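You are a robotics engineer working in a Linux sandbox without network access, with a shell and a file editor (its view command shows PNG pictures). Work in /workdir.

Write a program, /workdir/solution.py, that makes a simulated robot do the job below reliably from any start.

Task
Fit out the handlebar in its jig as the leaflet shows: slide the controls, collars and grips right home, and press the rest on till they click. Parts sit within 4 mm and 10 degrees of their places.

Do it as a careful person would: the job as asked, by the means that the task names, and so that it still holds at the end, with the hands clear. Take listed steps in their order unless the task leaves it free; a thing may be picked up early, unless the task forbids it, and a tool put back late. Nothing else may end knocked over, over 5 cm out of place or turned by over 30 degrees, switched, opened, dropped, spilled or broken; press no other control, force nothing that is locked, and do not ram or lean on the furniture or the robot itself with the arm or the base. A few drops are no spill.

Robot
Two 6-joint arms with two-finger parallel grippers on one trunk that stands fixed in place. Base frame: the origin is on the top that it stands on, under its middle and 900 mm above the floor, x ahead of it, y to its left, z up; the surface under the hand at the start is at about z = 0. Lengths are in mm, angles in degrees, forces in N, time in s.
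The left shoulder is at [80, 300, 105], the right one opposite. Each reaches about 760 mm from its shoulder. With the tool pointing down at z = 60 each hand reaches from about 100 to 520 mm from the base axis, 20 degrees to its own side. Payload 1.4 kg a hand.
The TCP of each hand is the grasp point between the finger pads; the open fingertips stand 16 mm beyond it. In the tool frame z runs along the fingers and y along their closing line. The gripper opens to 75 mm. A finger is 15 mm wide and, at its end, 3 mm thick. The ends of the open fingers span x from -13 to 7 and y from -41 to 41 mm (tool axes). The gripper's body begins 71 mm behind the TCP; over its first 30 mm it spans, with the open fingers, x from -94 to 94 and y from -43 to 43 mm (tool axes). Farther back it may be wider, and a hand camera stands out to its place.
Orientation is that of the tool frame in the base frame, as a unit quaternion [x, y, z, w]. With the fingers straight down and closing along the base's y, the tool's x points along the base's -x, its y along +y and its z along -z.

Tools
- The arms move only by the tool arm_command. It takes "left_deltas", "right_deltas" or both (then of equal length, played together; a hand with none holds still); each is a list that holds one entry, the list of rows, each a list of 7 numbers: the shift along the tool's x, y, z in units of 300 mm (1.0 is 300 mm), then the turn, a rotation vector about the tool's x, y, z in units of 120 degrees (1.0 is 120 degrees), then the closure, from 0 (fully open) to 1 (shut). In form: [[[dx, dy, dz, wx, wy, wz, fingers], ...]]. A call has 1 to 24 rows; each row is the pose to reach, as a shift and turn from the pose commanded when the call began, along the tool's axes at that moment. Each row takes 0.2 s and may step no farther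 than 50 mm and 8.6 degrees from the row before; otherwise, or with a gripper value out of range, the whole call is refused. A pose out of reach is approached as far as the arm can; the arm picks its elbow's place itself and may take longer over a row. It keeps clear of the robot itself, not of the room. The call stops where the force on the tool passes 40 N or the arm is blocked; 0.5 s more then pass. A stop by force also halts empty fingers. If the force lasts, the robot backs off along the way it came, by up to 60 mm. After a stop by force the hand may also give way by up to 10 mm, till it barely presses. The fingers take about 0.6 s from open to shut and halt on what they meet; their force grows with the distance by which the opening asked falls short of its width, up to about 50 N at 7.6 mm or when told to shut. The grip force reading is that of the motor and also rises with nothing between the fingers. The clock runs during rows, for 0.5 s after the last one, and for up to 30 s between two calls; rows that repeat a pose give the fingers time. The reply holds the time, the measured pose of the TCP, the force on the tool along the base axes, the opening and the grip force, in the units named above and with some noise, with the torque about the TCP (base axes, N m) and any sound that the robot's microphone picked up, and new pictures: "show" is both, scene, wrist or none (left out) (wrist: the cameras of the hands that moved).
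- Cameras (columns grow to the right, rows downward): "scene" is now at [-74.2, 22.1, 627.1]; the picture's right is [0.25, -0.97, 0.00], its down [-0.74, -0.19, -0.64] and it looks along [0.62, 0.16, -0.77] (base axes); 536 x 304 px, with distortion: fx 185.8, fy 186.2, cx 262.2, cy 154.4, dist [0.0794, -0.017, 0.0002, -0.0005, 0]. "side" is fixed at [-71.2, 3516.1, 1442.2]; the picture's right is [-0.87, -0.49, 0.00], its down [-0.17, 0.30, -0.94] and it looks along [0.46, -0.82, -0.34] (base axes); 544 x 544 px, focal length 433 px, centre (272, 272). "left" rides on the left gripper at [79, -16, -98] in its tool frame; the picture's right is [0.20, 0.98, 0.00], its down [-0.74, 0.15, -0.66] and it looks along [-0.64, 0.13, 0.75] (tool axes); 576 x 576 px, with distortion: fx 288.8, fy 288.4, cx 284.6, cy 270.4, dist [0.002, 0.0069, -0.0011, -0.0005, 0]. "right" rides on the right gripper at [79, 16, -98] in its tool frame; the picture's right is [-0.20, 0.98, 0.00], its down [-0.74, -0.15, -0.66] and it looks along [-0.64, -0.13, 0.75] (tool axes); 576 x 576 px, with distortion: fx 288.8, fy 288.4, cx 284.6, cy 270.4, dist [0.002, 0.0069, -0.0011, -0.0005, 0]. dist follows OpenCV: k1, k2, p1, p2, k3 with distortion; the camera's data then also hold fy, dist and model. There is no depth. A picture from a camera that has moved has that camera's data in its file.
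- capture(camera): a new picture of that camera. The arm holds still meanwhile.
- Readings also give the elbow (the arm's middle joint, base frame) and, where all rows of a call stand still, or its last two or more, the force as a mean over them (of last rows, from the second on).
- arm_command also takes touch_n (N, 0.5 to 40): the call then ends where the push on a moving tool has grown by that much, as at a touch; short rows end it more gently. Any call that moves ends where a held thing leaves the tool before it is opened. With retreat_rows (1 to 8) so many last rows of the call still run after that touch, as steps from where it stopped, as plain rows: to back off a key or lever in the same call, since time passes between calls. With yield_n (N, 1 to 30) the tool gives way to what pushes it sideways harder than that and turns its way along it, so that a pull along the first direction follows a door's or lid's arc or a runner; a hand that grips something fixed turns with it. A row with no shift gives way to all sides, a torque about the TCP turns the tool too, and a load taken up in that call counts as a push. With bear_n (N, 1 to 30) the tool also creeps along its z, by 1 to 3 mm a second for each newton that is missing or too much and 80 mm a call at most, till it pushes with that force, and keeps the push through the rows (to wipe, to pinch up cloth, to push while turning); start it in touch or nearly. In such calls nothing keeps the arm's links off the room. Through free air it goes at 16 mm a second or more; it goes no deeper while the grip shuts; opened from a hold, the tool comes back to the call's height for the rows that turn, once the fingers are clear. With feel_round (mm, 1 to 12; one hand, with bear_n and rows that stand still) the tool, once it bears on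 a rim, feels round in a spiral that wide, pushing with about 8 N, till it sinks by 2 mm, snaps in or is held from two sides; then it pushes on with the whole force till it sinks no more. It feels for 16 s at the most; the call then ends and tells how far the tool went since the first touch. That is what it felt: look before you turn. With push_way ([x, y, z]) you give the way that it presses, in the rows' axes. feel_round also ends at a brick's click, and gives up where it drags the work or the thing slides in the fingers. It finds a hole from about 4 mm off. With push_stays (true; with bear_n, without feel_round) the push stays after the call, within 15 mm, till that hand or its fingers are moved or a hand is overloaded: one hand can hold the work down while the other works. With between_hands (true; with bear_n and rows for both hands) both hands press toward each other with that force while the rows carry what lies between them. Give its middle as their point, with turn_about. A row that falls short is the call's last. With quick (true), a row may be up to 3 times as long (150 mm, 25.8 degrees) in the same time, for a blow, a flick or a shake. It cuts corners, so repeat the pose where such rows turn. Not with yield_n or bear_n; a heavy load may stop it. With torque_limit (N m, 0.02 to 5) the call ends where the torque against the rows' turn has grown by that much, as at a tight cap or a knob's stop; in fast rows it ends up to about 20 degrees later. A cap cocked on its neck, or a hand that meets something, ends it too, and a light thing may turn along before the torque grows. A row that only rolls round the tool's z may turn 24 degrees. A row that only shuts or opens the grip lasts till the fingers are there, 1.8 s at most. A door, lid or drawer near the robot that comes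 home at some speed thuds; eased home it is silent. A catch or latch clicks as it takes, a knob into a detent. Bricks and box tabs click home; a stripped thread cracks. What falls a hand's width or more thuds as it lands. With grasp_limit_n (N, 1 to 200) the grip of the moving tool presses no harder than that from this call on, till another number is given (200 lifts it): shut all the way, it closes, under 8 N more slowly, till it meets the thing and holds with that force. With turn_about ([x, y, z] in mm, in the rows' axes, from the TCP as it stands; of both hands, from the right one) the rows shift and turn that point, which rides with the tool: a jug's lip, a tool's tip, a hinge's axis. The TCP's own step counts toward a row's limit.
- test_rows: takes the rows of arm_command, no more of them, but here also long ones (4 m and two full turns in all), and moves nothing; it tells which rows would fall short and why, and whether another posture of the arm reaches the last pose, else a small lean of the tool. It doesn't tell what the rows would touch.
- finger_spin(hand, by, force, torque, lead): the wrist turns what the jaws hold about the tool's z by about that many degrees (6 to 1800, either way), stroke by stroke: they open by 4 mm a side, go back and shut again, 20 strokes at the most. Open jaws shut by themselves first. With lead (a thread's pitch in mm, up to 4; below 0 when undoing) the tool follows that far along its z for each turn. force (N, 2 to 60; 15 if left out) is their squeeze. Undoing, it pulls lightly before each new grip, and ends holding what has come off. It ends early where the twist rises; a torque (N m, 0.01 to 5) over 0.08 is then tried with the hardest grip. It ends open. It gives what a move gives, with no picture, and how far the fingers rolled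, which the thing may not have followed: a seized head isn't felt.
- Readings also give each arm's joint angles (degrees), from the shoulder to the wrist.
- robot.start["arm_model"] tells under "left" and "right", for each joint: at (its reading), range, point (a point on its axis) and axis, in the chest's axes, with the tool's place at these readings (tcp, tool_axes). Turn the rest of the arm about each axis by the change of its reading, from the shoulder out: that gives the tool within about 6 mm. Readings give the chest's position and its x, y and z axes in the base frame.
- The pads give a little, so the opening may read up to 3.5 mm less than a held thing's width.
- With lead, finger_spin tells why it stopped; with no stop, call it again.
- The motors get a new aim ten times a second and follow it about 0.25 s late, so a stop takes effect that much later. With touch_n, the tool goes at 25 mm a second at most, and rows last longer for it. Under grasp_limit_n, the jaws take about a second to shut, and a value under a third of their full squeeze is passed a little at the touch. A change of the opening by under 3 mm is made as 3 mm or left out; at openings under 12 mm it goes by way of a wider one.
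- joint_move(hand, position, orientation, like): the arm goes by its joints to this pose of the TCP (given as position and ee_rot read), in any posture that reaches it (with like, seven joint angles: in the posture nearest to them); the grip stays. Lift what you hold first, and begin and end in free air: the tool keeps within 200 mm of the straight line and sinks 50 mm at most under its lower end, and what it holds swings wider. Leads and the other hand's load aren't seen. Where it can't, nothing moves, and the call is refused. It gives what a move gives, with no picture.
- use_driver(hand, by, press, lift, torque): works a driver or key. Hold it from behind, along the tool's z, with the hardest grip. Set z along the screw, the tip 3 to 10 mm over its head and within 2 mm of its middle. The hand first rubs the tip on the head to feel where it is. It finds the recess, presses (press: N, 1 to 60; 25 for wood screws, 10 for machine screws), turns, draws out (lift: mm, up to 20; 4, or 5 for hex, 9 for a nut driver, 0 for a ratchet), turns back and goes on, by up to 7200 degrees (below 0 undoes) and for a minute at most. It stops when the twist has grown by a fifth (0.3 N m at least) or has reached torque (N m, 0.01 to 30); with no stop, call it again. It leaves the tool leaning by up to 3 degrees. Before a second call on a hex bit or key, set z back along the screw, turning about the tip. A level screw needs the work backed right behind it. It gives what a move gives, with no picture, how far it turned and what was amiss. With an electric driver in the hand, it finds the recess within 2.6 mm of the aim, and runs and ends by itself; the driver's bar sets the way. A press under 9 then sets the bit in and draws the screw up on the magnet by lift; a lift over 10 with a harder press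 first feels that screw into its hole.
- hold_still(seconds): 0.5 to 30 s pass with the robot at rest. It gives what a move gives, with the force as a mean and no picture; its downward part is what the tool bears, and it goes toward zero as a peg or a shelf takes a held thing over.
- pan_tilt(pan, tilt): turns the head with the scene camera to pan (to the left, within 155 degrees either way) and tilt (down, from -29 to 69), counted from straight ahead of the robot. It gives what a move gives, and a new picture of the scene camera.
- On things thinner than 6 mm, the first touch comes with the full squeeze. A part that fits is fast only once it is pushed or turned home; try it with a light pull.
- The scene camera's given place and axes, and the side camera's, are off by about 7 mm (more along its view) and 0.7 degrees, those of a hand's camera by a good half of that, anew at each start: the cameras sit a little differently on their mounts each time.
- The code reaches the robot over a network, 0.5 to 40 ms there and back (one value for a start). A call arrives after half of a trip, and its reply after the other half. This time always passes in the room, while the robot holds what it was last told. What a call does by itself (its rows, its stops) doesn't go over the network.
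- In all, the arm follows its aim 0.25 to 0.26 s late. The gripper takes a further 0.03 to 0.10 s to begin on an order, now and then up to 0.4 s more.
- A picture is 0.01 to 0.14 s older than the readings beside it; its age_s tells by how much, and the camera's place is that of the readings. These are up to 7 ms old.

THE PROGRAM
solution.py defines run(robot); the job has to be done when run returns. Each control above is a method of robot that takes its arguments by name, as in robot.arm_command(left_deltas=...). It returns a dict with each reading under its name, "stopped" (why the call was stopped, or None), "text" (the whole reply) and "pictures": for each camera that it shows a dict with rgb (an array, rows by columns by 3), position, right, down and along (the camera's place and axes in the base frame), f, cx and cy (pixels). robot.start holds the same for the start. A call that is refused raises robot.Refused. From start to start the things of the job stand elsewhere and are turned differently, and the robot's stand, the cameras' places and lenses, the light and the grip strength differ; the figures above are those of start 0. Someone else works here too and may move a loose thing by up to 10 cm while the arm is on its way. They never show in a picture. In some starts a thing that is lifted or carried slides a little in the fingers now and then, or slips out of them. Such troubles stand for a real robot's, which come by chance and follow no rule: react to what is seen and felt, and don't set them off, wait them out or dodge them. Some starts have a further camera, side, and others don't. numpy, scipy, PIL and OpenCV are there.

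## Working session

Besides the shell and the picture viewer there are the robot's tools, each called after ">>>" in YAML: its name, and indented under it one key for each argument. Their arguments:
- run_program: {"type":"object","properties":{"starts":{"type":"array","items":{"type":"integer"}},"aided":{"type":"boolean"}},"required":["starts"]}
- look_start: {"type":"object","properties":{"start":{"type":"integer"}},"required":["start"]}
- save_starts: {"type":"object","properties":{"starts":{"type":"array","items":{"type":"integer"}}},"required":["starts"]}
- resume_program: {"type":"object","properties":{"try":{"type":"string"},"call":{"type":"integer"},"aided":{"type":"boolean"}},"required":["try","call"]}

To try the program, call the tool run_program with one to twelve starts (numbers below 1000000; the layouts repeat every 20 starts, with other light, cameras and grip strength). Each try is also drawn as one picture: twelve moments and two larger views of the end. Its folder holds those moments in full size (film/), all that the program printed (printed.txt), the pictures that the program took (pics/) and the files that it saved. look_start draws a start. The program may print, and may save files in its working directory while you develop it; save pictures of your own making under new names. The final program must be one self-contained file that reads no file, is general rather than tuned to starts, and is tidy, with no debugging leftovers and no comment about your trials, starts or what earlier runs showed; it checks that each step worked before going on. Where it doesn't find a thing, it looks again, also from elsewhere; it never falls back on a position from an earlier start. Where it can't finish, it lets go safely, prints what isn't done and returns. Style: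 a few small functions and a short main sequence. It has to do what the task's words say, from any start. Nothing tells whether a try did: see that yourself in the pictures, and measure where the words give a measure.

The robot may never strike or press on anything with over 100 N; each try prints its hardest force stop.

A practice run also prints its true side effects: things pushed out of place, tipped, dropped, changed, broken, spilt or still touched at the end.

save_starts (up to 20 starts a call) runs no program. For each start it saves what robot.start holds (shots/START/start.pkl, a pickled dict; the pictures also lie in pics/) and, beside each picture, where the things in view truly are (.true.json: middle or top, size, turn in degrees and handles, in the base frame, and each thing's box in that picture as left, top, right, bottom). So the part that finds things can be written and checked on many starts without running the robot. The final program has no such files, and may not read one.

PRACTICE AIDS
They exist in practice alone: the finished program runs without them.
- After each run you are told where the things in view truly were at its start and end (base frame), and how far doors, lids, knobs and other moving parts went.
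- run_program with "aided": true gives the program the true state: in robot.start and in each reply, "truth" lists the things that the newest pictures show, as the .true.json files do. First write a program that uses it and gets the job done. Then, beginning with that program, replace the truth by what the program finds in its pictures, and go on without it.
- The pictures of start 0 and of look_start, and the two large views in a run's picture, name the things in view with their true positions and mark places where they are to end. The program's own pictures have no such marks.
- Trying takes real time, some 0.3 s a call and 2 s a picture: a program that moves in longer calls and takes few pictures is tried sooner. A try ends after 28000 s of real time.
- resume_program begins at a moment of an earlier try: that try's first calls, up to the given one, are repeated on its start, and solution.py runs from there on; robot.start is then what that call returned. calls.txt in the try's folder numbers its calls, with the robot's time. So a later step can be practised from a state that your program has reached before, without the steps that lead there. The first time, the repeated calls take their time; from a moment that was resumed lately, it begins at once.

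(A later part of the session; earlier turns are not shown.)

```bash
cd /workdir && cat src/f_job.py
```

```text
# ---------------------------------------------------------------- moving among the things

HOVER = 32           # height over its hold from which the hand comes down on a part
LOOKOUTS = [(-25, 170, 81, -75, 30), (-30, 100, 111, -10, 22), (-20, 230, 96, 0, 20), (-15, 300, 55, -10, 15)]


def station(arm, x, y, z, yaw, lean):
    """A pose of the tool; y and yaw count toward the arm's own side."""
    return pose((x, y * arm.outward, z)) @ pointing(yaw * arm.outward, lean)


def before_leaflet(points):
    return AHEAD + (points[..., 2] - MAT) / 5 - points[..., 0]


def motor_gap(arm, T):
    """The gap between the leaflet and the motor that stands out from the wrist, away from the arm's foot."""
    away = (carry(T, WRIST) - carry(arm.base, arm.foot[:3, 3])) * (1, 1, 0)
    motor = carry(T, WRIST) + 54 * unit(away - away @ T[:3, 2] * T[:3, 2])
    return before_leaflet(motor) - 35 if LEAFLET[0] - 30 < motor[1] < LEAFLET[1] + 30 else np.inf


def clearances(arm, tools, opening, tree):
    """For each tool pose the least gap, up to 20 mm, between the hand with what it holds and anything else.

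    The place of the hand's body is less surely known than that of the fingers, so it keeps a margin.
    """
    solids = hand(opening) + [(CAMERA, arm.mount)] + ([(arm.held.shape, arm.hold)] if arm.held else [])
    points = np.concatenate([carry(T, shape.skin[::5 if shape is PALM else 2]) for shape, T in solids])
    margins, points = 3 * (points[:, 2] < -60), np.array([carry(T, points) for T in tools])
    gaps = tree.query(points, distance_upper_bound=24)[0] - margins, points[..., 2] - MAT, before_leaflet(points)
    return np.minimum(np.min(gaps, axis=(0, 2)), [motor_gap(arm, T) for T in tools]).clip(max=20)


def travel(arm, goal, parts):
    """Takes the tool to the goal by the first way that is clear: direct, or up, over and down."""
    def over(q, height, ahead):
        T = arm.tool(q)
        return arm.joints(pose((min(T[0, 3], ahead), T[1, 3], max(T[2, 3], height)), T[:3, :3]), q)
    end, tree, ways = arm.joints(goal), obstacles(parts, arm.held), []
    for height, ahead in [(height, x) for height in (MAT, -20, 20, 50, 80, 110) for x in (AHEAD, 70)]:
        stops = [arm.q, over(arm.q, height, ahead), over(end, height, ahead), end]
        path = np.concatenate([arm.line(first, last) for first, last in zip(stops, stops[1:])])
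        tools = np.array([arm.tool(q) for q in path])
        gaps = clearances(arm, tools, max(arm.opening, arm.asked), tree)
        wanted = np.min([gaps[i] + norm(tools[:, :3, 3] - tools[i, :3, 3], axis=1) / 4 for i in (0, -1)], 0)
        ways.append((np.maximum(wanted.clip(max=18) - 1 - gaps, 0).sum(), gaps, path))
        if ways[-1][0] == 0:
            break
    _, gaps, path = min(ways, key=lambda way: way[0])
    if gaps.min() < min(gaps[0], gaps[-1], 8) - 3:
        raise Setback("there is no clear way for the hand")
    arm.follow(path, np.where(gaps < 17, 12, 30))


def withdraw(arm):
    arm.move(shifted(arm.tool(), UP * 25 - arm.tool()[:3, 2] * 15))


def park(arms, parts):
    for arm in arms:
        goal = arm.base @ station(arm, 230, 340, 180, -20, 20)
        if not arm.held and norm(between(arm.tool(), goal)[:3]) > 30:
            travel(arm, goal, parts)


# ---------------------------------------------------------------- finding everything

def locate(arm):
    """Looks for the jig from high up, from one place after another. Returns the view that shows it."""
    arm.move(arm.base @ station(arm, 230, 300, 190, 0, 20), pace=25)
    for y in (50, 170, -40, 290):
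        arm.move(arm.base @ station(arm, 215, y, 205, -20, 25), pace=30)
        view = View(arm)
        find_jig(arm, view)
        if arm.located:
            see_jig(arm, view, [])
            return view
    raise Setback("the jig is not to be seen")


def tour(arm, parts, ahead, aside):
    views = [] if arm.located else [locate(arm)]
    for x, y, *rest in LOOKOUTS:
        travel(arm, station(arm, x + ahead, y + aside, *rest), parts)
        views.append(look(arm, parts))
    park([arm], parts)
    return views


def survey(arms, parts):
    """Finds the parts whose places aren't known, the coloured ones first; for any that is missing it looks again."""
    views = []
    for ahead, aside in ((0, 0), (35, 35), (80, 0)):
        views += [view for arm in arms for view in tour(arm, parts, ahead, aside)]
        for part in sorted(parts, key=lambda part: part.grey):
            if part.pose is None and not find(part, views, parts, 0) and ahead:
                find(part, views, parts, 180)
            part.remember()
        if all(part.pose is not None for part in parts):
            return


def circle(arm, place, parts):
    """Close views of a place on the mat, from as many sides as the hand can get to."""
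    views, tree = [], obstacles(parts, None)
    for yaw in range(-100, 101, 50):
        for height, aside, lean in product((85, 115, 145), (20, 60, -20), (15, 30, 0)):
            T = pose((*place, MAT + height)) @ turn("z", yaw) @ pose((-aside, 0, 0)) @ pointing(0, lean)
            if clearances(arm, [T], OPEN, tree)[0] > 12 and arm.leeway(T) > 4:
                with suppress(Setback):
                    travel(arm, T, parts)
                    views.append(look(arm, parts))
                break
    park([arm], parts)
    return views


def search(arms, part, parts):
    """Looks from close by for a part that may have fallen: where it was lost, then wherever its colours show."""
    place, untried, tours = part.lost_at, np.ones(FIELD.shape[:2]), []
    for _ in range(5):
        if place is None:
            tours = tours or [view for arm in arms for view in tour(arm, parts, 0, 0)]
            place = carry(likeliest(part, tours, untried, parts)[0][1], part.middle)[:2]
        views = circle(max(arms, key=lambda arm: arm.outward * place[1]), place, parts)
        if not (views and find_fallen(part, views, place, parts)):
            place, untried = None, untried * (norm(FIELD - place, axis=2) > 45)
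        elif norm(carry(part.pose, part.middle)[:2] - place) > 45:
            place = carry(part.pose, part.middle)[:2]
        else:
            return


# ---------------------------------------------------------------- picking

def room(arm, T, away, opening, tree, least, enough):
    """From 0 to 1, how much room the hand and the joints have at T and a way off it."""
    gap = clearances(arm, [T, shifted(T, away)], opening, tree).min() if T[2, 2] < -0.5 else 0
    if gap > least:
        gap = min(gap, np.interp(min(arm.leeway(T), arm.leeway(shifted(T, away))), (-2, 3, 22), (0, 1, 20)))
    return np.clip((gap - least) / (enough - least), 0, 1) ** 2


def open_mat(arm, part, lying, tree):
    """Free poses between the bar and the leaflet for a part that lies like this."""
    lying = shifted(lying, -carry(lying, part.middle) * (1, 1, 0))
    places = product((70, 85, 100), (105, 140, 175), range(0, 360, 45))
    poses = [pose((x, y * arm.outward, 0)) @ turn("z", yaw) @ lying for x, y, yaw in places]
    return [T for T in poses if tree.query(carry(T, part.shape.skin))[0].min() > 5]


def plan_hold(arm, part, parts):
    """Merit, number and goal of the hold that leaves the most room at both ends, and a view of the part.

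    The goal is its home. But a part that was moved into a corner first goes back to where it was found. One that
    has toppled is stood up, the brake lever in its cradle; if the hand has no room for that, it is turned round first.
    """
    def in_view(T, at):
        eye = inv(T @ arm.mount)
        blockers = [(shape, eye @ there) for shape, there in scenery(parts, part)]
        return 1.1 - hidden(carry(eye @ at, part.shape.skin[::5]), blockers).mean()

    def taking(rank, at):
        (hold, width), gaps = choices[rank], (1.2, 5) if part.toppled() and rank >= len(part.holds) else (0, 7)
        merit = room(arm, at @ hold, UP * HOVER, gape(width, part.slack), tree, *gaps)
        merit *= np.exp(-rank / len(choices) / 2 - 2 * part.shunned.count((arm, rank)))
        return merit and merit * in_view(shifted(at @ hold, UP * HOVER), at) * in_view(at @ hold, at)

    def fitting(rank):
        end, opening = part.home @ choices[rank][0], gape(choices[rank][1], 8)
        merit = room(arm, end, -part.way * (part.entry + 15), opening, tree, 0, 5) * in_view(end, part.home) ** 3
        return merit * np.exp(min(arm.leeway(end, part.way * 28 * part.clicks) - 5, 0) / 3), part.home

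    def setting(rank, goals):
        (hold, width), best = choices[rank], (0, None)
        for worth, goal in goals:
            if worth > best[0]:
                merit = room(arm, goal @ hold, UP * HOVER, gape(width, part.slack), tree, 1.2 * part.toppled(), 4)
                best = max(best, (worth * merit, goal), key=FIRST)
        return best

    def plan(at, onward, count):
        plans = [(0, 0, part.home)]
        for rank in range(count):
            if merit := taking(rank, at):
                worth, goal = onward(rank)
                plans.append((merit * worth, rank, goal))
        return max(plans, key=FIRST)
    tree, choices, lying = obstacles(parts, part), part.choices(), part.levelled()
    plans = [plan(lying, fitting, part.due * len(choices if part.caught else part.holds))]
    if part.toppled():
        worth, best = max((fitting(rank)[0], rank) for rank in range(len(part.holds)))
        stands = [part.taken_at] if part.shape is BRAKE else open_mat(arm, part, part.lying, tree)
        stands = [(worth * taking(best, T) / 5, T) for T in stands]
        standing = cache(lambda rank: setting(rank, [(w, part.stood(T, choices[rank][0])) for w, T in stands]))
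        plans.append(plan(lying, standing, len(choices)))
        if part.tipped and max(plans, key=FIRST)[0] < worth / 300:
            turned = [(plan(T, standing, len(choices))[0] / 5, T) for T in open_mat(arm, part, lying, tree)]
            plans.append(plan(lying, lambda rank: setting(rank, turned), len(choices)))
    elif part.astray() or not part.due:
        goals = [(1 / (5 + abs(yaw) / 3), part.found_at @ turn("z", yaw)) for yaw in (0, 45, -45, 90, -90)]
        plans.append(plan(lying, lambda rank: setting(rank, goals), len(choices)))
    return max(plans, key=FIRST)


def reach_for(arm, part, parts):
    """Brings the fingers round the part; they come down once they are seen to be above it. Returns the hold."""
    merit, rank, part.goal = plan_hold(arm, part, parts)
    if not merit:
        trouble = Impasse if part.fallen else Setback
        part.forget()
        raise trouble(f"there is no room to take the {part.name}")
    hold, arm.width = part.choices()[rank]
    arm.work, arm.asked, part.pose = part, gape(arm.width, part.slack), part.levelled()
    planned = part.pose
    part.shunned.append((arm, rank))
    travel(arm, shifted(part.pose @ hold, UP * HOVER), parts)
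    for _ in range(3):
        if not see_part(arm, part, part.unsure(7, 10), parts) and not part.engaged():
            part.forget()
            raise Setback(f"the {part.name} is not where it was")
        if not part.cradled and norm(between(planned, part.pose)[:3]) > 10:
            raise Setback(f"the {part.name} has been moved")
        above = shifted(part.pose @ hold, UP * HOVER)
        off = norm(between(arm.tool(), above)[:3])
        if off > 2.5:
            arm.move(above, pace=6, shake=1.3 * (off > 4))
        if off < 5:
            break
    for attempt in range(3):
        arm.move(part.pose @ hold, pace=6, shake=1.3 * (attempt > 1 or part.round))
        see_part(arm, part, part.unsure(2.5, 3), parts)
        off = norm(between(arm.tool(), part.pose @ hold)[:3])
        if off < (1.4 if part.round else 2):
            break
    if off > 5:
        raise Setback(f"the hand does not get to the {part.name}")
    return hold


def pick(arm, part, parts):
    hold = reach_for(arm, part, parts)
    arm.grip(arm.width - 2.5 if part.soft else 0)
    if not -5 < arm.opening - arm.width < 1.6:
        part.forget()
        raise Setback(f"the fingers missed the {part.name}")
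    if part.soft:
        arm.grip(0, newtons=4)
    part.shunned.pop()
    arm.held, arm.hold = part, inv(arm.tool()) @ part.pose
    arm.hold[1, 3] = inv(hold)[1, 3]
    if not part.engaged():
        part.taken_at = part.taken_at if part.presses or part.fallen else part.levelled()
        arm.move(shifted(arm.tool(), UP * HOVER))
    look(arm, parts)


def lay_down(arm, place, parts):
    part = arm.held
    travel(arm, shifted(place, UP * HOVER) @ inv(arm.hold), parts)
    align(arm, shifted(place, UP * 15), parts)
    play(pushing(arm, place, -2.5 * UP, 4, shake=1.2), wait=2)
    arm.release()
    part.pose = place
    if part.fallen:
        part.settle(place)
    withdraw(arm)


def back_up(arm, part, parts):
    """Sets the shut fingertips on a part that sits in its socket and only lacks its click."""
    hold = reach_for(arm, part, parts)
    if not part.engaged():
        raise Setback(f"the {part.name} has come off")
    play({arm: arm.course(arm.way_to(shifted(part.pose @ hold, 7 * part.way)), 2)}, wait=2)


# ---------------------------------------------------------------- fitting

def align(arm, target, parts):
    """Brings the held part to the target in free air, by eye."""
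    part = arm.held
    for attempt in range(4):
        arm.move(target @ inv(arm.hold), pace=6, shake=1.5 * (attempt > 0))
        look(arm, parts)
        miss = carry(part.pose, part.nose) - carry(target, part.nose)
        if norm(np.cross(miss, part.way)) < 1 and norm(between(part.pose, target)[3:]) < 0.035:
            return


def pushing(arm, target, force, pace, shake=0.0):
    """The course that takes the held part toward the target, pushing with this force."""
    return {arm: arm.course(arm.way_to(target @ inv(arm.hold)), pace, force, shake)}


def thread(arm, part, parts):
    """Puts the held part over the bar's end. Later tries aim at places round the first."""
    aim = carry(turn("y", 137 * part.tries), UP * 1.3 * np.sqrt(part.tries % 8))
    aim -= UP * 0.5 * (part.shape in (COLLAR, GRIP, CAP))
    on = shifted(part.before_home(max(part.entry - 6, 0)), aim)
    align(arm, shifted(part.before_home(part.entry + 7), aim), parts)
    play(pushing(arm, on, 0 * UP, 4))
    play(pushing(arm, on, 2 * part.way, 6, shake=1.6), wait=2)
    if part.clicks:
        play(pushing(arm, shifted(part.home, -2 * UP), 2.5 * part.way - 1.5 * UP, 3, shake=1.5), wait=2)


def insert(arm, part, parts):
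    """Dips an edge of the held part past the socket's rim, draws it against the rim's wall and sets the part level.

    Then it tugs the part aside, which takes it off the rim if it isn't in.
    """
    def dipped(edge):
        slope, nose = np.minimum(1.5 / foot, 0.12) * edge, carry(part.home, part.nose)
        return pose(nose + UP * (RIM - 1.5)) @ twist((0, 0, 0, -slope[1], slope[0], 0)) @ pose(-nose) @ part.home

    def room(edge):
        T = shifted(dipped(edge), UP * 6) @ inv(arm.hold)
        return min(arm.leeway(T) - 3, clearances(arm, [T], arm.opening, tree)[0])
    foot, tree = part.shape.skin[part.shape.skin[:, 2] < part.nose[2] + 0.1, :2].max(0), obstacles(parts, part)
    back, aside = unit(arm.tool()[:2, :2].T)
    edges = [-1.4 * back, 1.4 * back] if part.round else [(1, 1), (1, -1), (-1, 1), (-1, -1)]
    edges = sorted(edges, key=room, reverse=True)
    edge = edges[part.tries % max(sum(room(edge) > 0 for edge in edges), 1)]
    T, wall = dipped(edge), np.r_[edge, 0] * (-1 if part.shape is COVER else 1)
    short = shifted(T, -wall * (3.5 if part.round else 2.5))
    align(arm, shifted(short, UP * 11), parts)
    play(pushing(arm, shifted(short, -1.5 * UP), 0 * UP, 3), wait=1)
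    play(pushing(arm, shifted(T, wall), 2.2 * wall - 2.2 * UP, 4, shake=1.5))
    play(pushing(arm, part.before_home(1.2), wall - 4 * UP, 3, shake=1.6))
    aside = np.r_[aside, 0] * np.copysign(1, aside @ wall[:2])
    play(pushing(arm, shifted(part.before_home(1.2), 3 * aside), 1.5 * aside - 2.5 * UP, 3, shake=1.5), wait=1)


def has_caught(part, view):
    """Whether the held part is on the bar, or has stayed in its fitting; the view tells little along its ray."""
    if not part.clicks:
        return part.shortfall() < part.entry - 3.5
    miss, ray = part.pose[:3, 3] - part.before_home(1.3)[:3, 3], unit(part.pose[:3, 3] - view.camera[:3, 3])
    return norm(np.cross(miss, ray)) < 2.8 and abs(miss @ ray) < 6 and (miss[2] < 2.6 or part.tries > 2)


def engage(arm, part, parts):
    """Gets the held part on the bar or into its socket. If that fails, a part that is easily put back is laid down."""
    part.caught = False
    travel(arm, part.before_home(part.entry + 20) @ inv(arm.hold), parts)
    look(arm, parts)
    for _ in range(4):
        (thread if part.on_bar else insert)(arm, part, parts)
        part.tries += 1
        if part.heard >= 1:
            part.pose, part.caught = part.home, True
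        else:
            part.caught = has_caught(part, look(arm, parts))
        if part.engaged():
            return
        part.caught = False
    if (part.soft or not part.cradled) and not part.presses:
        arm.move(shifted(arm.tool(), -15 * part.way))
        lay_down(arm, part.taken_at, parts)
    raise Setback(f"the {part.name} does not go on")


def slide(arm, part, parts):
    """Slides the held part along the bar till it is home, pushing harder where it sticks."""
    force = 2
    while force < 13:
        left = part.shortfall()
        goal = max(left - (14 if left > part.entry - 10 else 48), 0)
        force = force if goal else max(force, 5)
        play(pushing(arm, part.before_home(goal), force * part.way, 8, shake=1.5 * (force > 2)), wait=2)
        look(arm, parts)
        if not goal and part.shortfall() < force / 2.8:
            return
        if not goal or part.shortfall() > (left + goal) / 2:
            force += 2.5
    raise Setback(f"the {part.name} sticks on the bar")


def clicked(step):
    return sum(part.heard for part in step) >= sum(part.clicks for part in step)


def bear(arms, force):
    """Pushes the held parts on, in step with each other. The arms bear over 26 N only briefly, and then stop."""
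    courses = {arm: arm.course([arm.q], 6 if 0 < force < 30 else 20, force * arm.work.way) for arm in arms}
    count = max(map(len, courses.values()))
    with suppress(Setback):
        play({arm: np.linspace(arm.aim, course[-1], count + 1)[1:] for arm, course in courses.items()}, wait=2)


def press(arms, step):
    """Presses the held parts harder and harder till they click, and lets the arms unbend again."""
    for force in (11, 16, 21, 26, 31, 35, 39):
        if not clicked(step):
            bear(arms, force)
    bear(arms, 0)
    bear(arms, 0)


def let_go(arm, part, parts):
    """Opens the fingers, draws back, and looks where the part sits."""
    arm.release()
    withdraw(arm)
    see_part(arm, part, part.unsure(2.5, 3), parts)


def fit(arms, step, parts):
    """Fits the parts of a step, one for each of these arms, going on from wherever they are."""
    for arm, part in zip(arms, step):
        if not arm.held:
            (back_up if part.engaged() and not part.on_bar else pick)(arm, part, parts)
        if part.goal is not part.home:
            return lay_down(arm, part.goal, parts)
        if not part.engaged():
            engage(arm, part, parts)
    if part.clicks:
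        press(arms, step)
    else:
        slide(arm, part, parts)
    if not (clicked(step) or part.on_bar):
        part.presses += 1
        part.caught = bool(arm.held) and part.presses > 1 and has_caught(part, look(arm, parts))
        if arm.held and not part.caught:
            raise Setback(f"the {part.name} does not click")
    for arm, part in zip(arms, step):
        part.pose = part.home
        let_go(arm, part, parts)
    if not (clicked(step) and all(part.seated() for part in step)):
        raise Setback(f"the {step[0].name} is not home")
    for part in step:
        part.pose, part.fitted = part.at_rest(), True


def straighten(arm, part, parts):
    """Turns the drooping brake lever up in the play of its ring and lets it down wedged. Returns its tilt then."""
    hold, arm.width = part.holds[0]
    arm.work, arm.asked, goal = None, gape(arm.width, 16), part.at_rest() @ hold
    travel(arm, shifted(goal, UP * HOVER), parts)
    for height in (HOVER, 0, 0):
        look(arm, parts)
        arm.move(shifted(goal, UP * height), pace=6)
    arm.grip(0, newtons=7)
    start = arm.tool()
    for angle, push, shake in ((-8, 2, 1.2), (0, 3, 0)):
        play({arm: arm.course(arm.way_to(turn("y", angle) @ start), 1, np.array([push, 0, -1]), shake)}, wait=1)
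    arm.release()
    withdraw(arm)
    T, _ = look(arm, parts).measure(part.shape, part.at_rest(), part.unsure(2.5, 3), scenery(parts, part))
    return np.degrees(np.arccos(T[2, 2]))
```

```bash
cd /workdir && cat src/e_looking.py src/c_picture.py
```

```text
# ---------------------------------------------------------------- looking

FIELD = np.dstack(np.mgrid[-110:170:4, -440:440:4])      # where things are looked for


def scenery(parts, but=None):
    return [(JIG, np.eye(4))] + [(part.shape, part.pose) for part in parts if part.pose is not None and part is not but]


def obstacles(parts, but):
    """The points of everything but one part. The cradles matter only to a part that has fallen among them."""
    points = [carry(T, shape.skin) for shape, T in scenery(parts, but)]
    if but and but.fallen:
        points += [part.cradle() for part in parts if part.cradled and part.found_at is not None]
    return cKDTree(np.concatenate(points))


class View(Picture):
    """A new picture of an arm's camera, with the camera's pose in the world."""

    def __init__(self, arm):
        super().__init__(play({arm: [arm.aim]}, wait=1, show="wrist")["pictures"][arm.side])
        self.camera = arm.tool() @ arm.mount
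        self.hand = [(shape, inv(arm.mount) @ T) for shape, T in hand(arm.opening)]

    def blockers(self, things):
        return self.hand + [(shape, inv(self.camera) @ T) for shape, T in things]

    def shown(self, shape, T, things):
        """How much of the outline of a shape at T is in plain view."""
        return len(self.visible([(shape, np.eye(4))], inv(self.camera) @ T, self.blockers(things))[0])

    def measure(self, shape, guess, spread, things):
        """The pose of a shape near the guess, and how well the picture bears it out."""
        T, _, quality = self.fit([(shape, np.eye(4))], inv(self.camera) @ guess, spread, self.blockers(things))
        return self.camera @ T, quality


def coverage(views, maps, points, yaws):
    """For each yaw and each place of the field, the mean of the views' maps (value, weight) at the points."""
    votes = np.zeros((len(yaws), *FIELD.shape[:2], 2), np.float32)
    for point in points:
        level, plane = np.dstack([FIELD, np.full(FIELD.shape[:2], point[2])]), 0
        for view, values in zip(views, maps):
            seen = carry(inv(view.camera), level).astype(np.float32)
            weight = (seen[..., 2:] > 30) / (1 + (seen[..., 2:] / 300) ** 4) / len(points)
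            plane = plane + weight * cv2.remap(values, view.project(seen).astype(np.float32), None, cv2.INTER_LINEAR)
        for layer, yaw in zip(votes, yaws):
            layer += np.roll(plane, -np.int32(np.round(carry(turn("z", yaw), point)[:2] / 4)), (0, 1))
    return votes[..., 0] / (votes[..., 1] + 0.3)


def scores(views, dots, width, lyings, yaws, things):
    """For each lying, yaw and place of the field, how well a thing's dots fall on their colours."""
    masks, score = [view.uncovered(view.blockers(things)) for view in views], 1
    for points, colour in dots:
        maps = [np.dstack([view.likeness(colour, width) * mask, mask]) for view, mask in zip(views, masks)]
        score = score * np.array([coverage(views, maps, carry(lying, points), yaws) for lying in lyings])
    return score ** (1 / len(dots))


def spot(views, dots, width, lying, yaws, things, count):
    """The best scores of a thing in one lying, with their poses; the first yaw is the likeliest."""
    apart, found = abs((yaws[:, None] - yaws + 180) % 360 - 180), []
    score = scores(views, dots, width, [lying], yaws, things)[0] * (1 - apart[0] / 600)[:, None, None]
    for _ in range(count):
        k, i, j = np.unravel_index(score.argmax(), score.shape)
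        found.append((score[k, i, j], pose((*FIELD[i, j], 0)) @ turn("z", yaws[k]) @ lying))
        score[apart[k] <= 30, max(i - 4, 0):i + 5, max(j - 4, 0):j + 5] = 0
    return found


def find_jig(arm, view):
    """Moves the world's origin to the jig, if the picture shows it."""
    yaws = np.array(sorted(range(-40, 41, 4), key=abs))
    fits = [view.measure(JIG, T, doubt(10, 3), []) for _, T in spot([view], JIG_COLOURS, 301, np.eye(4), yaws, [], 4)]
    T, quality = max(fits, key=lambda fit: fit[1])
    if quality > 0.55 and view.shown(JIG, T, []) > 300:
        origin = pose((*T[:2, 3], 0)) @ turn("z", heading(T))
        arm.base, arm.located = inv(origin) @ arm.base, True


def surroundings(part, parts):
    return scenery(parts, part) + [(BACKDROP, np.eye(4))] * int(part.grey)


def blend(guess, fits):
    """The mean pose and quality of the fits to several views; the good ones count most."""
    poses, qualities = [between(guess, T) for T, _ in fits], np.array([quality for _, quality in fits])
    return guess @ twist(np.average(poses, 0, qualities ** 4 + 1e-6)), np.average(qualities, 0, qualities ** 4 + 1e-6)


def find(part, views, parts, turned):
    """Looks for the part on the mat, by its colours and then by its outline. Returns whether it is there."""
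    things, best, part.pose = surroundings(part, parts), 0, None
    yaws = heading(part.home) + turned + np.array(sorted(range(-90, 91, 15), key=abs))
    width, others = 2 * max(int(np.ptp(part.shape.skins[0], axis=0).min()), 8) + 5, obstacles(parts, part)
    for score, guess in spot(views, part.dots(), width, part.lying, yaws, things, 40):
        if score < max(0.12, 1.1 * best):
            break
        if others.query(carry(guess, part.middle))[0] < 6:
            continue
        nearest = sorted(views, key=lambda view: -view.shown(part.shape, guess, things))[:3]
        T, quality = blend(guess, [view.measure(part.shape, guess, part.unsure(5, 10), things) for view in nearest])
        merit = score * quality ** 2 * (0.3 if part.on_bar and guess[1, 3] * part.way[1] > 60 else 1)
        if quality > 0.5 and merit > best:
            part.pose, best = T, merit
    return part.pose is not None


def likeliest(part, views, region, parts):
    """For each way that a fallen part may lie, the pose in this region of the field that its colours favour."""
    lyings, yaws, found = part.tumbles(), range(0, 360, 30), []
    maps = scores(views, part.dots(), 61, lyings, yaws, surroundings(part, parts)) * region
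    for (lying, yaw), score in zip(product(lyings, yaws), maps.reshape(-1, region.size)):
        found.append((score.max(), pose((*FIELD.reshape(-1, 2)[score.argmax()], 0)) @ turn("z", yaw) @ lying))
    return sorted(found, key=lambda guess: -guess[0])


def find_fallen(part, views, place, parts):
    """Looks for the part near this place, however it lies, by ever fewer and finer fits. Returns whether it is there."""
    def judged(guess, views, spread):
        fits = [view.measure(part.shape, guess, spread, things) for view in views]
        merit = np.mean([(fit[1] - 0.4) * view.shown(part.shape, fit[0], things) for view, fit in zip(views, fits)])
        T, quality = blend(guess, fits)
        return merit * (1 + 0.1 * part.upright(T)), T, quality
    things, guesses = surroundings(part, parts), likeliest(part, views, norm(FIELD - place, axis=2) < 70, parts)
    views = sorted(views, key=lambda view: -view.shown(part.shape, guesses[0][1], things))
    for keep, count, mm, degrees in ((400, 1, 4, 12), (60, 3, 3, 8), (15, 3, 2, 4), (5, 3, 1.5, 2)):
        guesses = [judged(guess[1], views[:count], doubt(mm, degrees)) for guess in guesses[:keep]]
        guesses.sort(key=lambda guess: -guess[0])
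    merit, T, quality = guesses[0]
    if merit > 10 and quality > 0.55:
        part.settle(T)
    return merit > 10 and quality > 0.55


def see_jig(arm, view, parts):
    """Corrects the arm's flaws by the view, if it shows enough of the jig and the parts that are fitted."""
    fixed = scenery([part for part in parts if part.fitted])
    loose = view.blockers(scenery([part for part in parts if not part.fitted])[1:])
    if len(view.visible(fixed, inv(view.camera), loose)[0]) > 120:
        arm.learn(view, fixed, loose)
    view.camera = arm.tool() @ arm.mount


def see_held(arm, view, parts):
    """Corrects the hold on the part in the hand, which may have slid down. A small part's size tells no distance."""
    def measured(mm, degrees, way, more):
        spread = doubt(mm, degrees * part.spins / (4 if part.round else 1)) + more * np.outer(way, way)
        vague = spread + 30 * part.round * np.outer(ray, ray)
        T, quality = view.measure(rubber(arm.opening) if part.soft else part.shape, guess, vague, scenery(parts, part))
        return guess @ twist(spread @ inv(vague) @ between(guess, T)), quality
    part, guess = arm.held, arm.tool() @ arm.hold
    ray = np.r_[unit(carry(inv(guess), view.camera[:3, 3]) - part.middle), 0, 0, 0]
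    near, far = measured(1.2, 1.5, ray, -1.2), measured(3.5, 7, np.r_[guess[2, :3], 0, 0, 0], 40)
    T, quality = far if far[1] > near[1] + 0.2 else near
    if arm.opening < arm.width - 8 or (part.soft and quality < 0.3):
        arm.held = None
        part.forget(fallen=True)
        raise Setback(f"the {part.name} slipped out of the fingers")
    part.pose = T if quality > 0.45 else guess
    arm.hold = inv(arm.tool()) @ part.pose


def look(arm, parts):
    """Takes a view and learns from it where the hand and the part in it are."""
    view = View(arm)
    if arm.held:
        arm.held.pose = arm.tool() @ arm.hold
    see_jig(arm, view, parts)
    if arm.held:
        see_held(arm, view, parts)
    return view


def see_part(arm, part, spread, parts):
    """Takes a view and measures a part that is not in the hand. Returns False if the view shows that it is gone."""
    view, others = look(arm, parts), scenery(parts, part)
    T, quality = view.measure(part.shape, part.levelled(), spread, others)
    if quality > 0.45:
        part.pose = T
    return quality > 0.45 or view.shown(part.shape, part.levelled(), others) < 20


# ---------------------------------------------------------------- pictures

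class Picture:
    """An undistorted picture of a hand camera. Poses and points are in the camera's axes."""

    def __init__(self, shot):
        self.f = np.array([shot["f"], shot.get("fy", shot["f"])])
        self.centre = np.array([shot["cx"], shot["cy"]]) - 0.5
        self.size = shot["rgb"].shape[1::-1]
        K = np.array([[self.f[0], 0, self.centre[0]], [0, self.f[1], self.centre[1]], [0, 0, 1]])
        maps = cv2.initUndistortRectifyMap(K, np.array(shot.get("dist", np.zeros(5))), None, K, self.size, cv2.CV_32FC1)
        self.rgb = cv2.remap(shot["rgb"], *maps, cv2.INTER_CUBIC, borderMode=cv2.BORDER_REPLICATE)
        tone = cv2.GaussianBlur(np.sqrt(self.rgb.astype(np.float32) + 10), (0, 0), 0.7)
        self.gx, self.gy = cv2.Scharr(tone, -1, 1, 0) / 32, cv2.Scharr(tone, -1, 0, 1) / 32
        xx, yy, xy = (self.gx ** 2).sum(2), (self.gy ** 2).sum(2), (self.gx * self.gy).sum(2)
        grain = np.dstack([xx - yy, 2 * xy]) / (xx + yy + 0.1)[..., None]
        self.grain = {blur: cv2.GaussianBlur(grain, (0, 0), blur) for blur in (4, 2, 1)}

    def project(self, points):
        return points[..., :2] / np.maximum(points[..., 2:], 1e-3) * self.f + self.centre

    def likeness(self, colour, width):
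        """How like the colour each pixel is, in patches up to this width. The brightest grey is taken for white."""
        rgb, colour = cv2.GaussianBlur(self.rgb.astype(np.float32), (0, 0), 1) + 8, np.float32(colour)
        rgb /= rgb[rgb.min(2) >= np.percentile(rgb.min(2), 85)].mean(0)
        value = rgb.max(2)
        tint = ((rgb / value[..., None] - colour / colour.max()) ** 2).sum(2)
        like = np.exp(-tint / 0.07 - np.log(value / colour.max()) ** 2 / 0.3)
        return cv2.morphologyEx(like, cv2.MORPH_TOPHAT, np.ones((width, width)))

    def uncovered(self, blockers):
        """1 for each pixel that shows none of the blockers, else 0."""
        mask = np.ones(self.size[::-1], np.float32)
        for shape, T in blockers:
            quads = carry(T, shape.quads[shape.facing(inv(T)[:3, 3])])
            for quad in np.int32(self.project(quads[(quads[..., 2] > 5).all(1)]).round()):
                cv2.fillConvexPoly(mask, quad, 0)
        return mask

    def visible(self, group, T, others):
        """Outline points of a group of (shape, pose) at T that are in plain view, with the edges' normals."""
        placed, found = [(shape, T @ at) for shape, at in group], []
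        for shape, at in placed:
            points, ways = shape.outline(inv(at)[:3, 3], 3.5 / self.f[0])
            found.append(np.c_[carry(at, points), ways @ at[:3, :3].T])
        found = np.concatenate(found)
        pixels = self.project(found[:, :3])
        found = found[(found[:, 2] > 30) & ((pixels > 5) & (pixels < np.subtract(self.size, 6))).all(1)]
        points, ways = np.hsplit(found[~hidden(found[:, :3], placed + others)], 2)
        along = unit(ways[:, :2] * points[:, 2:] - points[:, :2] * ways[:, 2:])
        return carry(inv(T), points), np.c_[-along[:, 1], along[:, 0]]

    def slopes(self, points, normals, T):
        """How many pixels each point moves along its normal as T shifts and turns."""
        seen = carry(T, points)
        slope = normals * self.f / seen[:, 2:]
        slope = np.c_[slope, -(slope * seen[:, :2]).sum(1) / seen[:, 2]] @ T[:3, :3]
        return np.c_[slope, np.cross(points, slope)]

    def search(self, points, normals, T, spread):
        """The pose within the spread round T at which most points fall on edges of their own direction."""
        keep, root = slice(None, None, 1 + len(points) // 200), np.linalg.cholesky(spread)
        points, (a, b), J = points[keep], normals[keep].T, self.slopes(points, normals, T)[keep] @ root
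        moves = np.concatenate([np.tile(np.eye(3)[:, None], (1, len(points), 1)), np.cross(np.eye(3)[:, None], points)])
        moves, best = root.T @ (moves @ T[:3, :3].T).reshape(6, -1), np.zeros((1, 6))
        for blur, jitter, share in ((4, 30, 1.1), (4, 4, 0.5), (2, 2, 0.5), (2, 1, 0.5), (1, 0.7, 0.5), (1, 0.4, 0.5)):
            steps = np.linalg.cholesky(inv(np.eye(6) / share ** 2 + J.T @ J / len(J) / jitter ** 2))
            tries = np.r_[best, best[RANDOM.integers(len(best), size=1000)] + RANDOM.normal(size=(1000, 6)) @ steps.T]
            pixels = self.project(np.float32(carry(T, points) + (tries @ moves).reshape(len(tries), -1, 3)))
            grain = cv2.remap(self.grain[blur], np.float32(pixels), None, cv2.INTER_LINEAR)
            score = (grain[..., 0] * (a * a - b * b) + grain[..., 1] * 2 * a * b).mean(1) - 0.003 * (tries ** 2).sum(1)
            best = tries[np.argsort(-score)[:60]]
        return T @ twist(root @ best[0])

    def nearest_edges(self, pixels, normals, reach):
        """How far along each normal the likeliest edge lies, and its strength."""
        steps = np.arange(-np.ceil(reach) - 1, np.ceil(reach) + 1.5)
        places = (pixels[:, None] + steps[:, None] * normals[:, None]).astype(np.float32)
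        gx, gy = (cv2.remap(g, places, None, cv2.INTER_LINEAR) for g in (self.gx, self.gy))
        a, b = normals.T[..., None, None]
        strength = np.maximum(norm(gx * a + gy * b, axis=2) - norm(gx * b - gy * a, axis=2), 0)
        before, here, after = strength[:, :-2], strength[:, 1:-1], strength[:, 2:]
        offset = steps[1:-1] + np.clip((before - after) / np.minimum(2 * (before - 2 * here + after), -1e-9), -1, 1)
        merit = ((here >= before) & (here > after)) * np.sqrt(here) * np.exp(-(offset / reach) ** 2)
        best = np.arange(len(pixels)), merit.argmax(1)
        return offset[best], here[best] * (merit[best] > 0)

    def fit(self, group, guess, spread, others):
        """Pose of a rigid group, its covariance, and the share of its outline that the picture bears out."""
        T, prior = guess, inv(spread)
        for stage, reach in enumerate((None, 4, 3, 2, 2, 1.5, 1.5)):
            if stage in (0, 1, 4):
                shown = self.visible(group, T, others)
                if len(shown[0]) >= 12:
                    points, normals = shown
                elif stage == 0:
                    return guess, spread, 0.0
            if reach is None:
                T = self.search(points, normals, T, spread)
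                continue
            pixels = self.project(carry(T, points))
            offset, strength = self.nearest_edges(pixels, normals, reach)
            for _ in range(3):
                miss = offset + ((pixels - self.project(carry(T, points))) * normals).sum(1)
                J = self.slopes(points, normals, T)
                weight = np.minimum(strength / 0.3, 1) / (1 + (3 * miss / reach) ** 2) / 2
                information = prior + J.T @ (J * weight[:, None])
                T = T @ twist(np.linalg.solve(information, J.T @ (weight * miss) + prior @ between(T, guess)))
        return T, inv(information), np.mean((abs(miss) < 1) & (strength > 0.1))
```

```bash
cd /workdir && cat dev/t99.py && export OMP_NUM_THREADS=1 OPENBLAS_NUM_THREADS=1 && timeout 300 python dev/t99.py | tail -30; cat dev/rs.py | head -30; ls runs | wc -l; df -h /workdir | tail -1
```

```text
# slip-outs: "held thing left the tool" with the fingers shut on a part
import sys,glob,re,pickle,os
for d in sorted(glob.glob('/workdir/runs/0*_start*')):
    if not os.path.exists(d+'/rec.pkl') or not os.path.exists(d+'/log.txt'): continue
    try: rec=pickle.load(open(d+'/rec.pkl','rb'))['rec']
    except Exception: continue
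    ev=[(0,'')]; pl=[(0,'')]
    for l in open(d+'/log.txt'):
        m=re.match(r'\[(\d+)\] PLAN (.*?) (left|right) t',l)
        if m: pl.append((int(m[1]),m[2]))
        m=re.match(r'\[(\d+)\] >> (\w+)',l)
        if m: ev.append((int(m[1]),m[2]))
    for i,(n,k,r) in enumerate(rec):
        if 'left the tool' in (r.get('stopped') or '') and 'grasp_limit_n' not in k:
            s='left' if 'left hand' in r['stopped'] else 'right'
            print(d[-12:],i+1,[p for p in pl if p[0]<=i][-1],[p for p in ev if p[0]<=i][-1],r['stopped'][11:18],'p',[round(x) for x in r[s+'_position']],'op',r[s+'_opening'],rec[i-1][2][s+'_opening'],r.get('heard'))
/017_start39 244 (234, 'right grip') (234, 'pick') row 2 ( p [383, -254, 38] op 29.6 48.6 None
/017_start39 288 (276, 'left grip') (276, 'pick') row 2 ( p [384, 357, 31] op 29.6 48.6 None
/017_start39 302 (292, 'left grip') (292, 'pick') row 2 ( p [384, 359, 35] op 29.3 48.6 None
/017_start39 313 (306, 'left grip') (306, 'pick') row 2 ( p [384, 358, 34] op 29.3 48.3 None
/017_start39 323 (317, 'left grip') (317, 'pick') row 2 ( p [384, 358, 34] op 29.6 48.3 None
/017_start40 202 (196, 'right grip') (196, 'pick') row 2 ( p [381, -259, 34] op 30.1 48.5 None
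/017_start40 245 (237, 'left grip') (237, 'pick') row 2 ( p [378, 366, 34] op 30.1 48.5 None
/017_start44 228 (222, 'left grip') (222, 'pick') row 2 ( p [383, 358, 34] op 29.6 48.5 None
/017_start45 201 (196, 'right grip') (196, 'pick') row 2 ( p [385, -255, 37] op 30.0 48.5 None
/017_start45 210 (205, 'right grip') (205, 'pick') row 3 ( p [385, -255, 36] op 30.0 49.0 None
/017_start47 127 (118, 'brake lever') (118, 'pick') row 5 ( p [269, 313, 139] op 0.0 58.8 None
/017_start48 208 (200, 'right grip') (200, 'pick') row 2 ( p [384, -256, 38] op 30.1 48.4 None
/017_start48 252 (240, 'left grip') (240, 'pick') row 2 ( p [384, 359, 31] op 29.4 48.4 None
/017_start48 266 (256, 'left grip') (256, 'pick') row 2 ( p [384, 358, 37] op 29.8 48.4 None
/017_start49 254 (244, 'right grip') (244, 'pick') row 2 ( p [385, -254, 39] op 30.0 48.4 None
/017_start49 294 (286, 'left grip') (286, 'pick') row 2 ( p [382, 362, 35] op 29.7 48.4 None
/017_start50 224 (214, 'right grip') (214, 'pick') row 2 ( p [385, -254, 37] op 29.4 48.4 None
/017_start50 234 (228, 'right grip') (228, 'pick') row 2 ( p [384, -254, 39] op 29.7 48.4 None
/017_start51 206 (197, 'right grip') (197, 'pick') row 2 ( p [384, -257, 35] op 29.9 48.4 None
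/019_start59 170 (157, 'key') (157, 'pick') row 5 ( p [351, -161, 176] op 0.0 13.0 None
/022_start74 145 (134, 'brake lever') (134, 'pick') row 7 ( p [310, 294, 78] op 0.0 59.0 None
/023_start88 343 (334, 'display') (334, 'pick') row 8 ( p [380, 164, 66] op 0.0 48.7 None
025_start100 78 (67, 'bell') (67, 'pick') row 9 ( p [375, 217, 104] op 0.0 36.9 None
025_start108 358 (350, 'left grip') (350, 'pick') row 5 ( p [384, 357, 54] op 30.1 30.4 None
027_start100 338 (329, 'left end cap') (329, 'pick') row 6 ( p [245, 315, 106] op 0.0 30.7 None
027_start100 700 (364, 'left end cap') (696, 'recover') row 6 ( p [246, 320, 105] op 0.0 30.4 None
028_start127 514 (501, 'right signal') (501, 'pick') row 6 ( p [353, -82, 126] op 0.0 18.4 None
029_start135 33 (24, 'bell') (24, 'pick') row 10  p [380, 220, 99] op 0.0 36.5 None
029_start139 33 (24, 'bell') (24, 'pick') row 7 ( p [324, 261, 174] op 0.0 37.1 None
037_start131 38 (24, 'light switch') (24, 'pick') row 20  p [243, -166, 103] op 0.0 40.2 None

array=np.array
MODEL={'left': {'at': [0.72, 4.2, 0.01, 100.38, 75.95, 89.32, 1.04], 'range': [[-148.0, 173.0], [-88.0, 118.0], [0.0, 0.0], [2.0, 175.0], [-88.0, 88.0], [2.0, 178.0], [-118.0, 118.0]], 'point': [[60.0, 300.0, -40.9], [80.0, 299.7, 0.0], [80.0, 299.7, 0.0], [99.3, 299.5, 263.3], [351.5, 296.3, 259.7], [390.3, 295.9, 185.4], [350.5, 295.9, 150.4]], 'axis': [[0.0, 0.0, -1.0], [0.0125, 0.9999, 0.0], [0.0, 0.0, 0.0], [0.0125, 0.9999, 0.0], [0.0125, 0.9999, 0.0], [0.9999, -0.0125, -0.0092], [0.0093, 0.0117, 0.9999]], 'slides': [False, False, False, False, False, False, False], 'tcp': [305.3, 294.2, 19.9], 'tool_axes': [[-0.9999, -0.0056, 0.0094], [-0.0058, 0.9999, -0.0117], [-0.0093, -0.0117, -0.9999]]}, 'right': {'at': [0.54, 25.64, 0.0, 72.86, 82.58, 89.08, 1.11], 'range': [[-148.0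, 173.0], [-88.0, 118.0], [0.0, 0.0], [2.0, 175.0], [-88.0, 88.0], [2.0, 178.0], [-118.0, 118.0]], 'point': [[60.0, -300.0, -40.9], [80.0, -299.8, 0.0], [80.0, -299.8, 0.0], [194.2, -298.7, 238.0], [445.4, -296.3, 261.2], [483.5, -296.0, 186.5], [443.3, -295.8, 151.9]], 'axis': [[0.0, 0.0, 1.0], [-0.0095, 1.0, 0.0], [0.0, 0.0, 0.0], [-0.0095, 1.0, 0.0], [-0.0095, 1.0, 0.0], [-0.9998, -0.0095, 0.0189], [-0.019, 0.0158, -0.9997]], 'slides': [False, False, False, False, False, False, False], 'tcp': [396.8, -293.3, 21.8], 'tool_axes': [[-0.9998, 0.0099, 0.0192], [0.0102, 0.9998, 0.0156], [-0.019, 0.0158, -0.9997]]}}
AIMS={'right': ([0.6636731016855174, -0.12371411768921335, 1.9557612550310994, 0.7621042571251164, 0.8914178986702215, -0.9485284126218396], [-0.0011625375082936183, 0.00015041270756446464, -0.004781004820787162, -0.000986805484685219, -0.002511376942185674, -0.0022094024915836454]), 'left': ([0.22703038425630362, -0.3410034645876324, 2.1346205693559424, 1.1112749908068902, 0.9387608147982696, -1.3505820037562652], [0.001922576805903492, -0.0016201756549156074, -0.0035077002349151107, -0.0018461633325123948, -0.0007327940829513801, 0.0016151636351860667])}
def experiment(robot):
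    robot.start['arm_model']=MODEL
    Arm.find_mount=lambda s,shot:np.eye(4)
    robot.start['pictures']=dict(left=0,right=0)
    parts=leaflet(); arms=[Arm(robot,s,parts) for s in ('right','left')]; arms[0].other,arms[1].other=arms[::-1]
    caps=[p for p in parts if p.shape is CAP]
    for arm,cap in zip(arms,caps):
        arm.aim,arm.sag=map(np.array,AIMS[arm.side]); arm.asked=0; arm.work=arm.held=cap; arm.hold=pose((0,0,13))
    for f in (31,35,39):
        bear(arms,f); r=LAST['r']; print(f,[c.heard for c in caps],r['left_force'],r['right_force'],r['stopped'],len(REC[-1][1].get('left_deltas',[[]])[0]))
    for n,k,r in REC: print(n,len(k.get('left_deltas',[[]])[0]),r.get('heard'),r['stopped'],r['left_force'],r['right_force'])
    bear(arms,0); bear(arms,0)
223
/dev/vda        252G   18G   65G  21% /
```

```bash
cd /workdir; cat src/a_geometry.py | head -60
```

```text
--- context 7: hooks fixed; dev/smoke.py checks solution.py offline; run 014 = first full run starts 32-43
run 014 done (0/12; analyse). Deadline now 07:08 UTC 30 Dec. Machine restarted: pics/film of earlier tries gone
"""Fits out the handlebar in the leaflet's order.

The world frame is the jig's: origin in the middle of the bar, y along it to the left, z up. Poses are
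4 x 4 matrices, lengths are in mm. Things are found by colour in the hand cameras' pictures and then
measured by fitting their outlines; the jig serves as the target that corrects the arms' readings.
"""
from contextlib import suppress
from functools import cache
from itertools import product
from operator import itemgetter

import cv2
import numpy as np
from scipy.spatial import cKDTree
from scipy.spatial.transform import Rotation

inv, norm = np.linalg.inv, np.linalg.norm
UP = np.array([0.0, 0.0, 1.0])
RANDOM, FIRST = np.random.default_rng(0), itemgetter(0)


# ---------------------------------------------------------------- poses

def pose(p=(0, 0, 0), R=np.eye(3)):
    T = np.eye(4)
    T[:3, :3], T[:3, 3] = R, p
    return T


def twist(v):
    """The pose of a shift and a rotation vector."""
    return pose(v[:3], cv2.Rodrigues(np.array(v[3:], float))[0])


def between(A, B):
    """Shift and rotation vector that lead from pose A to pose B, in A's axes."""
    T = inv(A) @ B
    return np.r_[T[:3, 3], Rotation.from_matrix(T[:3, :3]).as_rotvec()]


def turn(axis, degrees):
    return twist(np.r_[0, 0, 0, np.eye(3)["xyz".index(axis)] * np.radians(degrees)])


def heading(T):
    return np.degrees(np.arctan2(T[1, 0], T[0, 0]))


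def shifted(T, by):
    return pose(by) @ T


def carry(T, points):
    return np.asarray(points) @ T[:3, :3].T + T[:3, 3]


def unit(v):
    return v / (norm(v, axis=-1, keepdims=True) + 1e-12)
```

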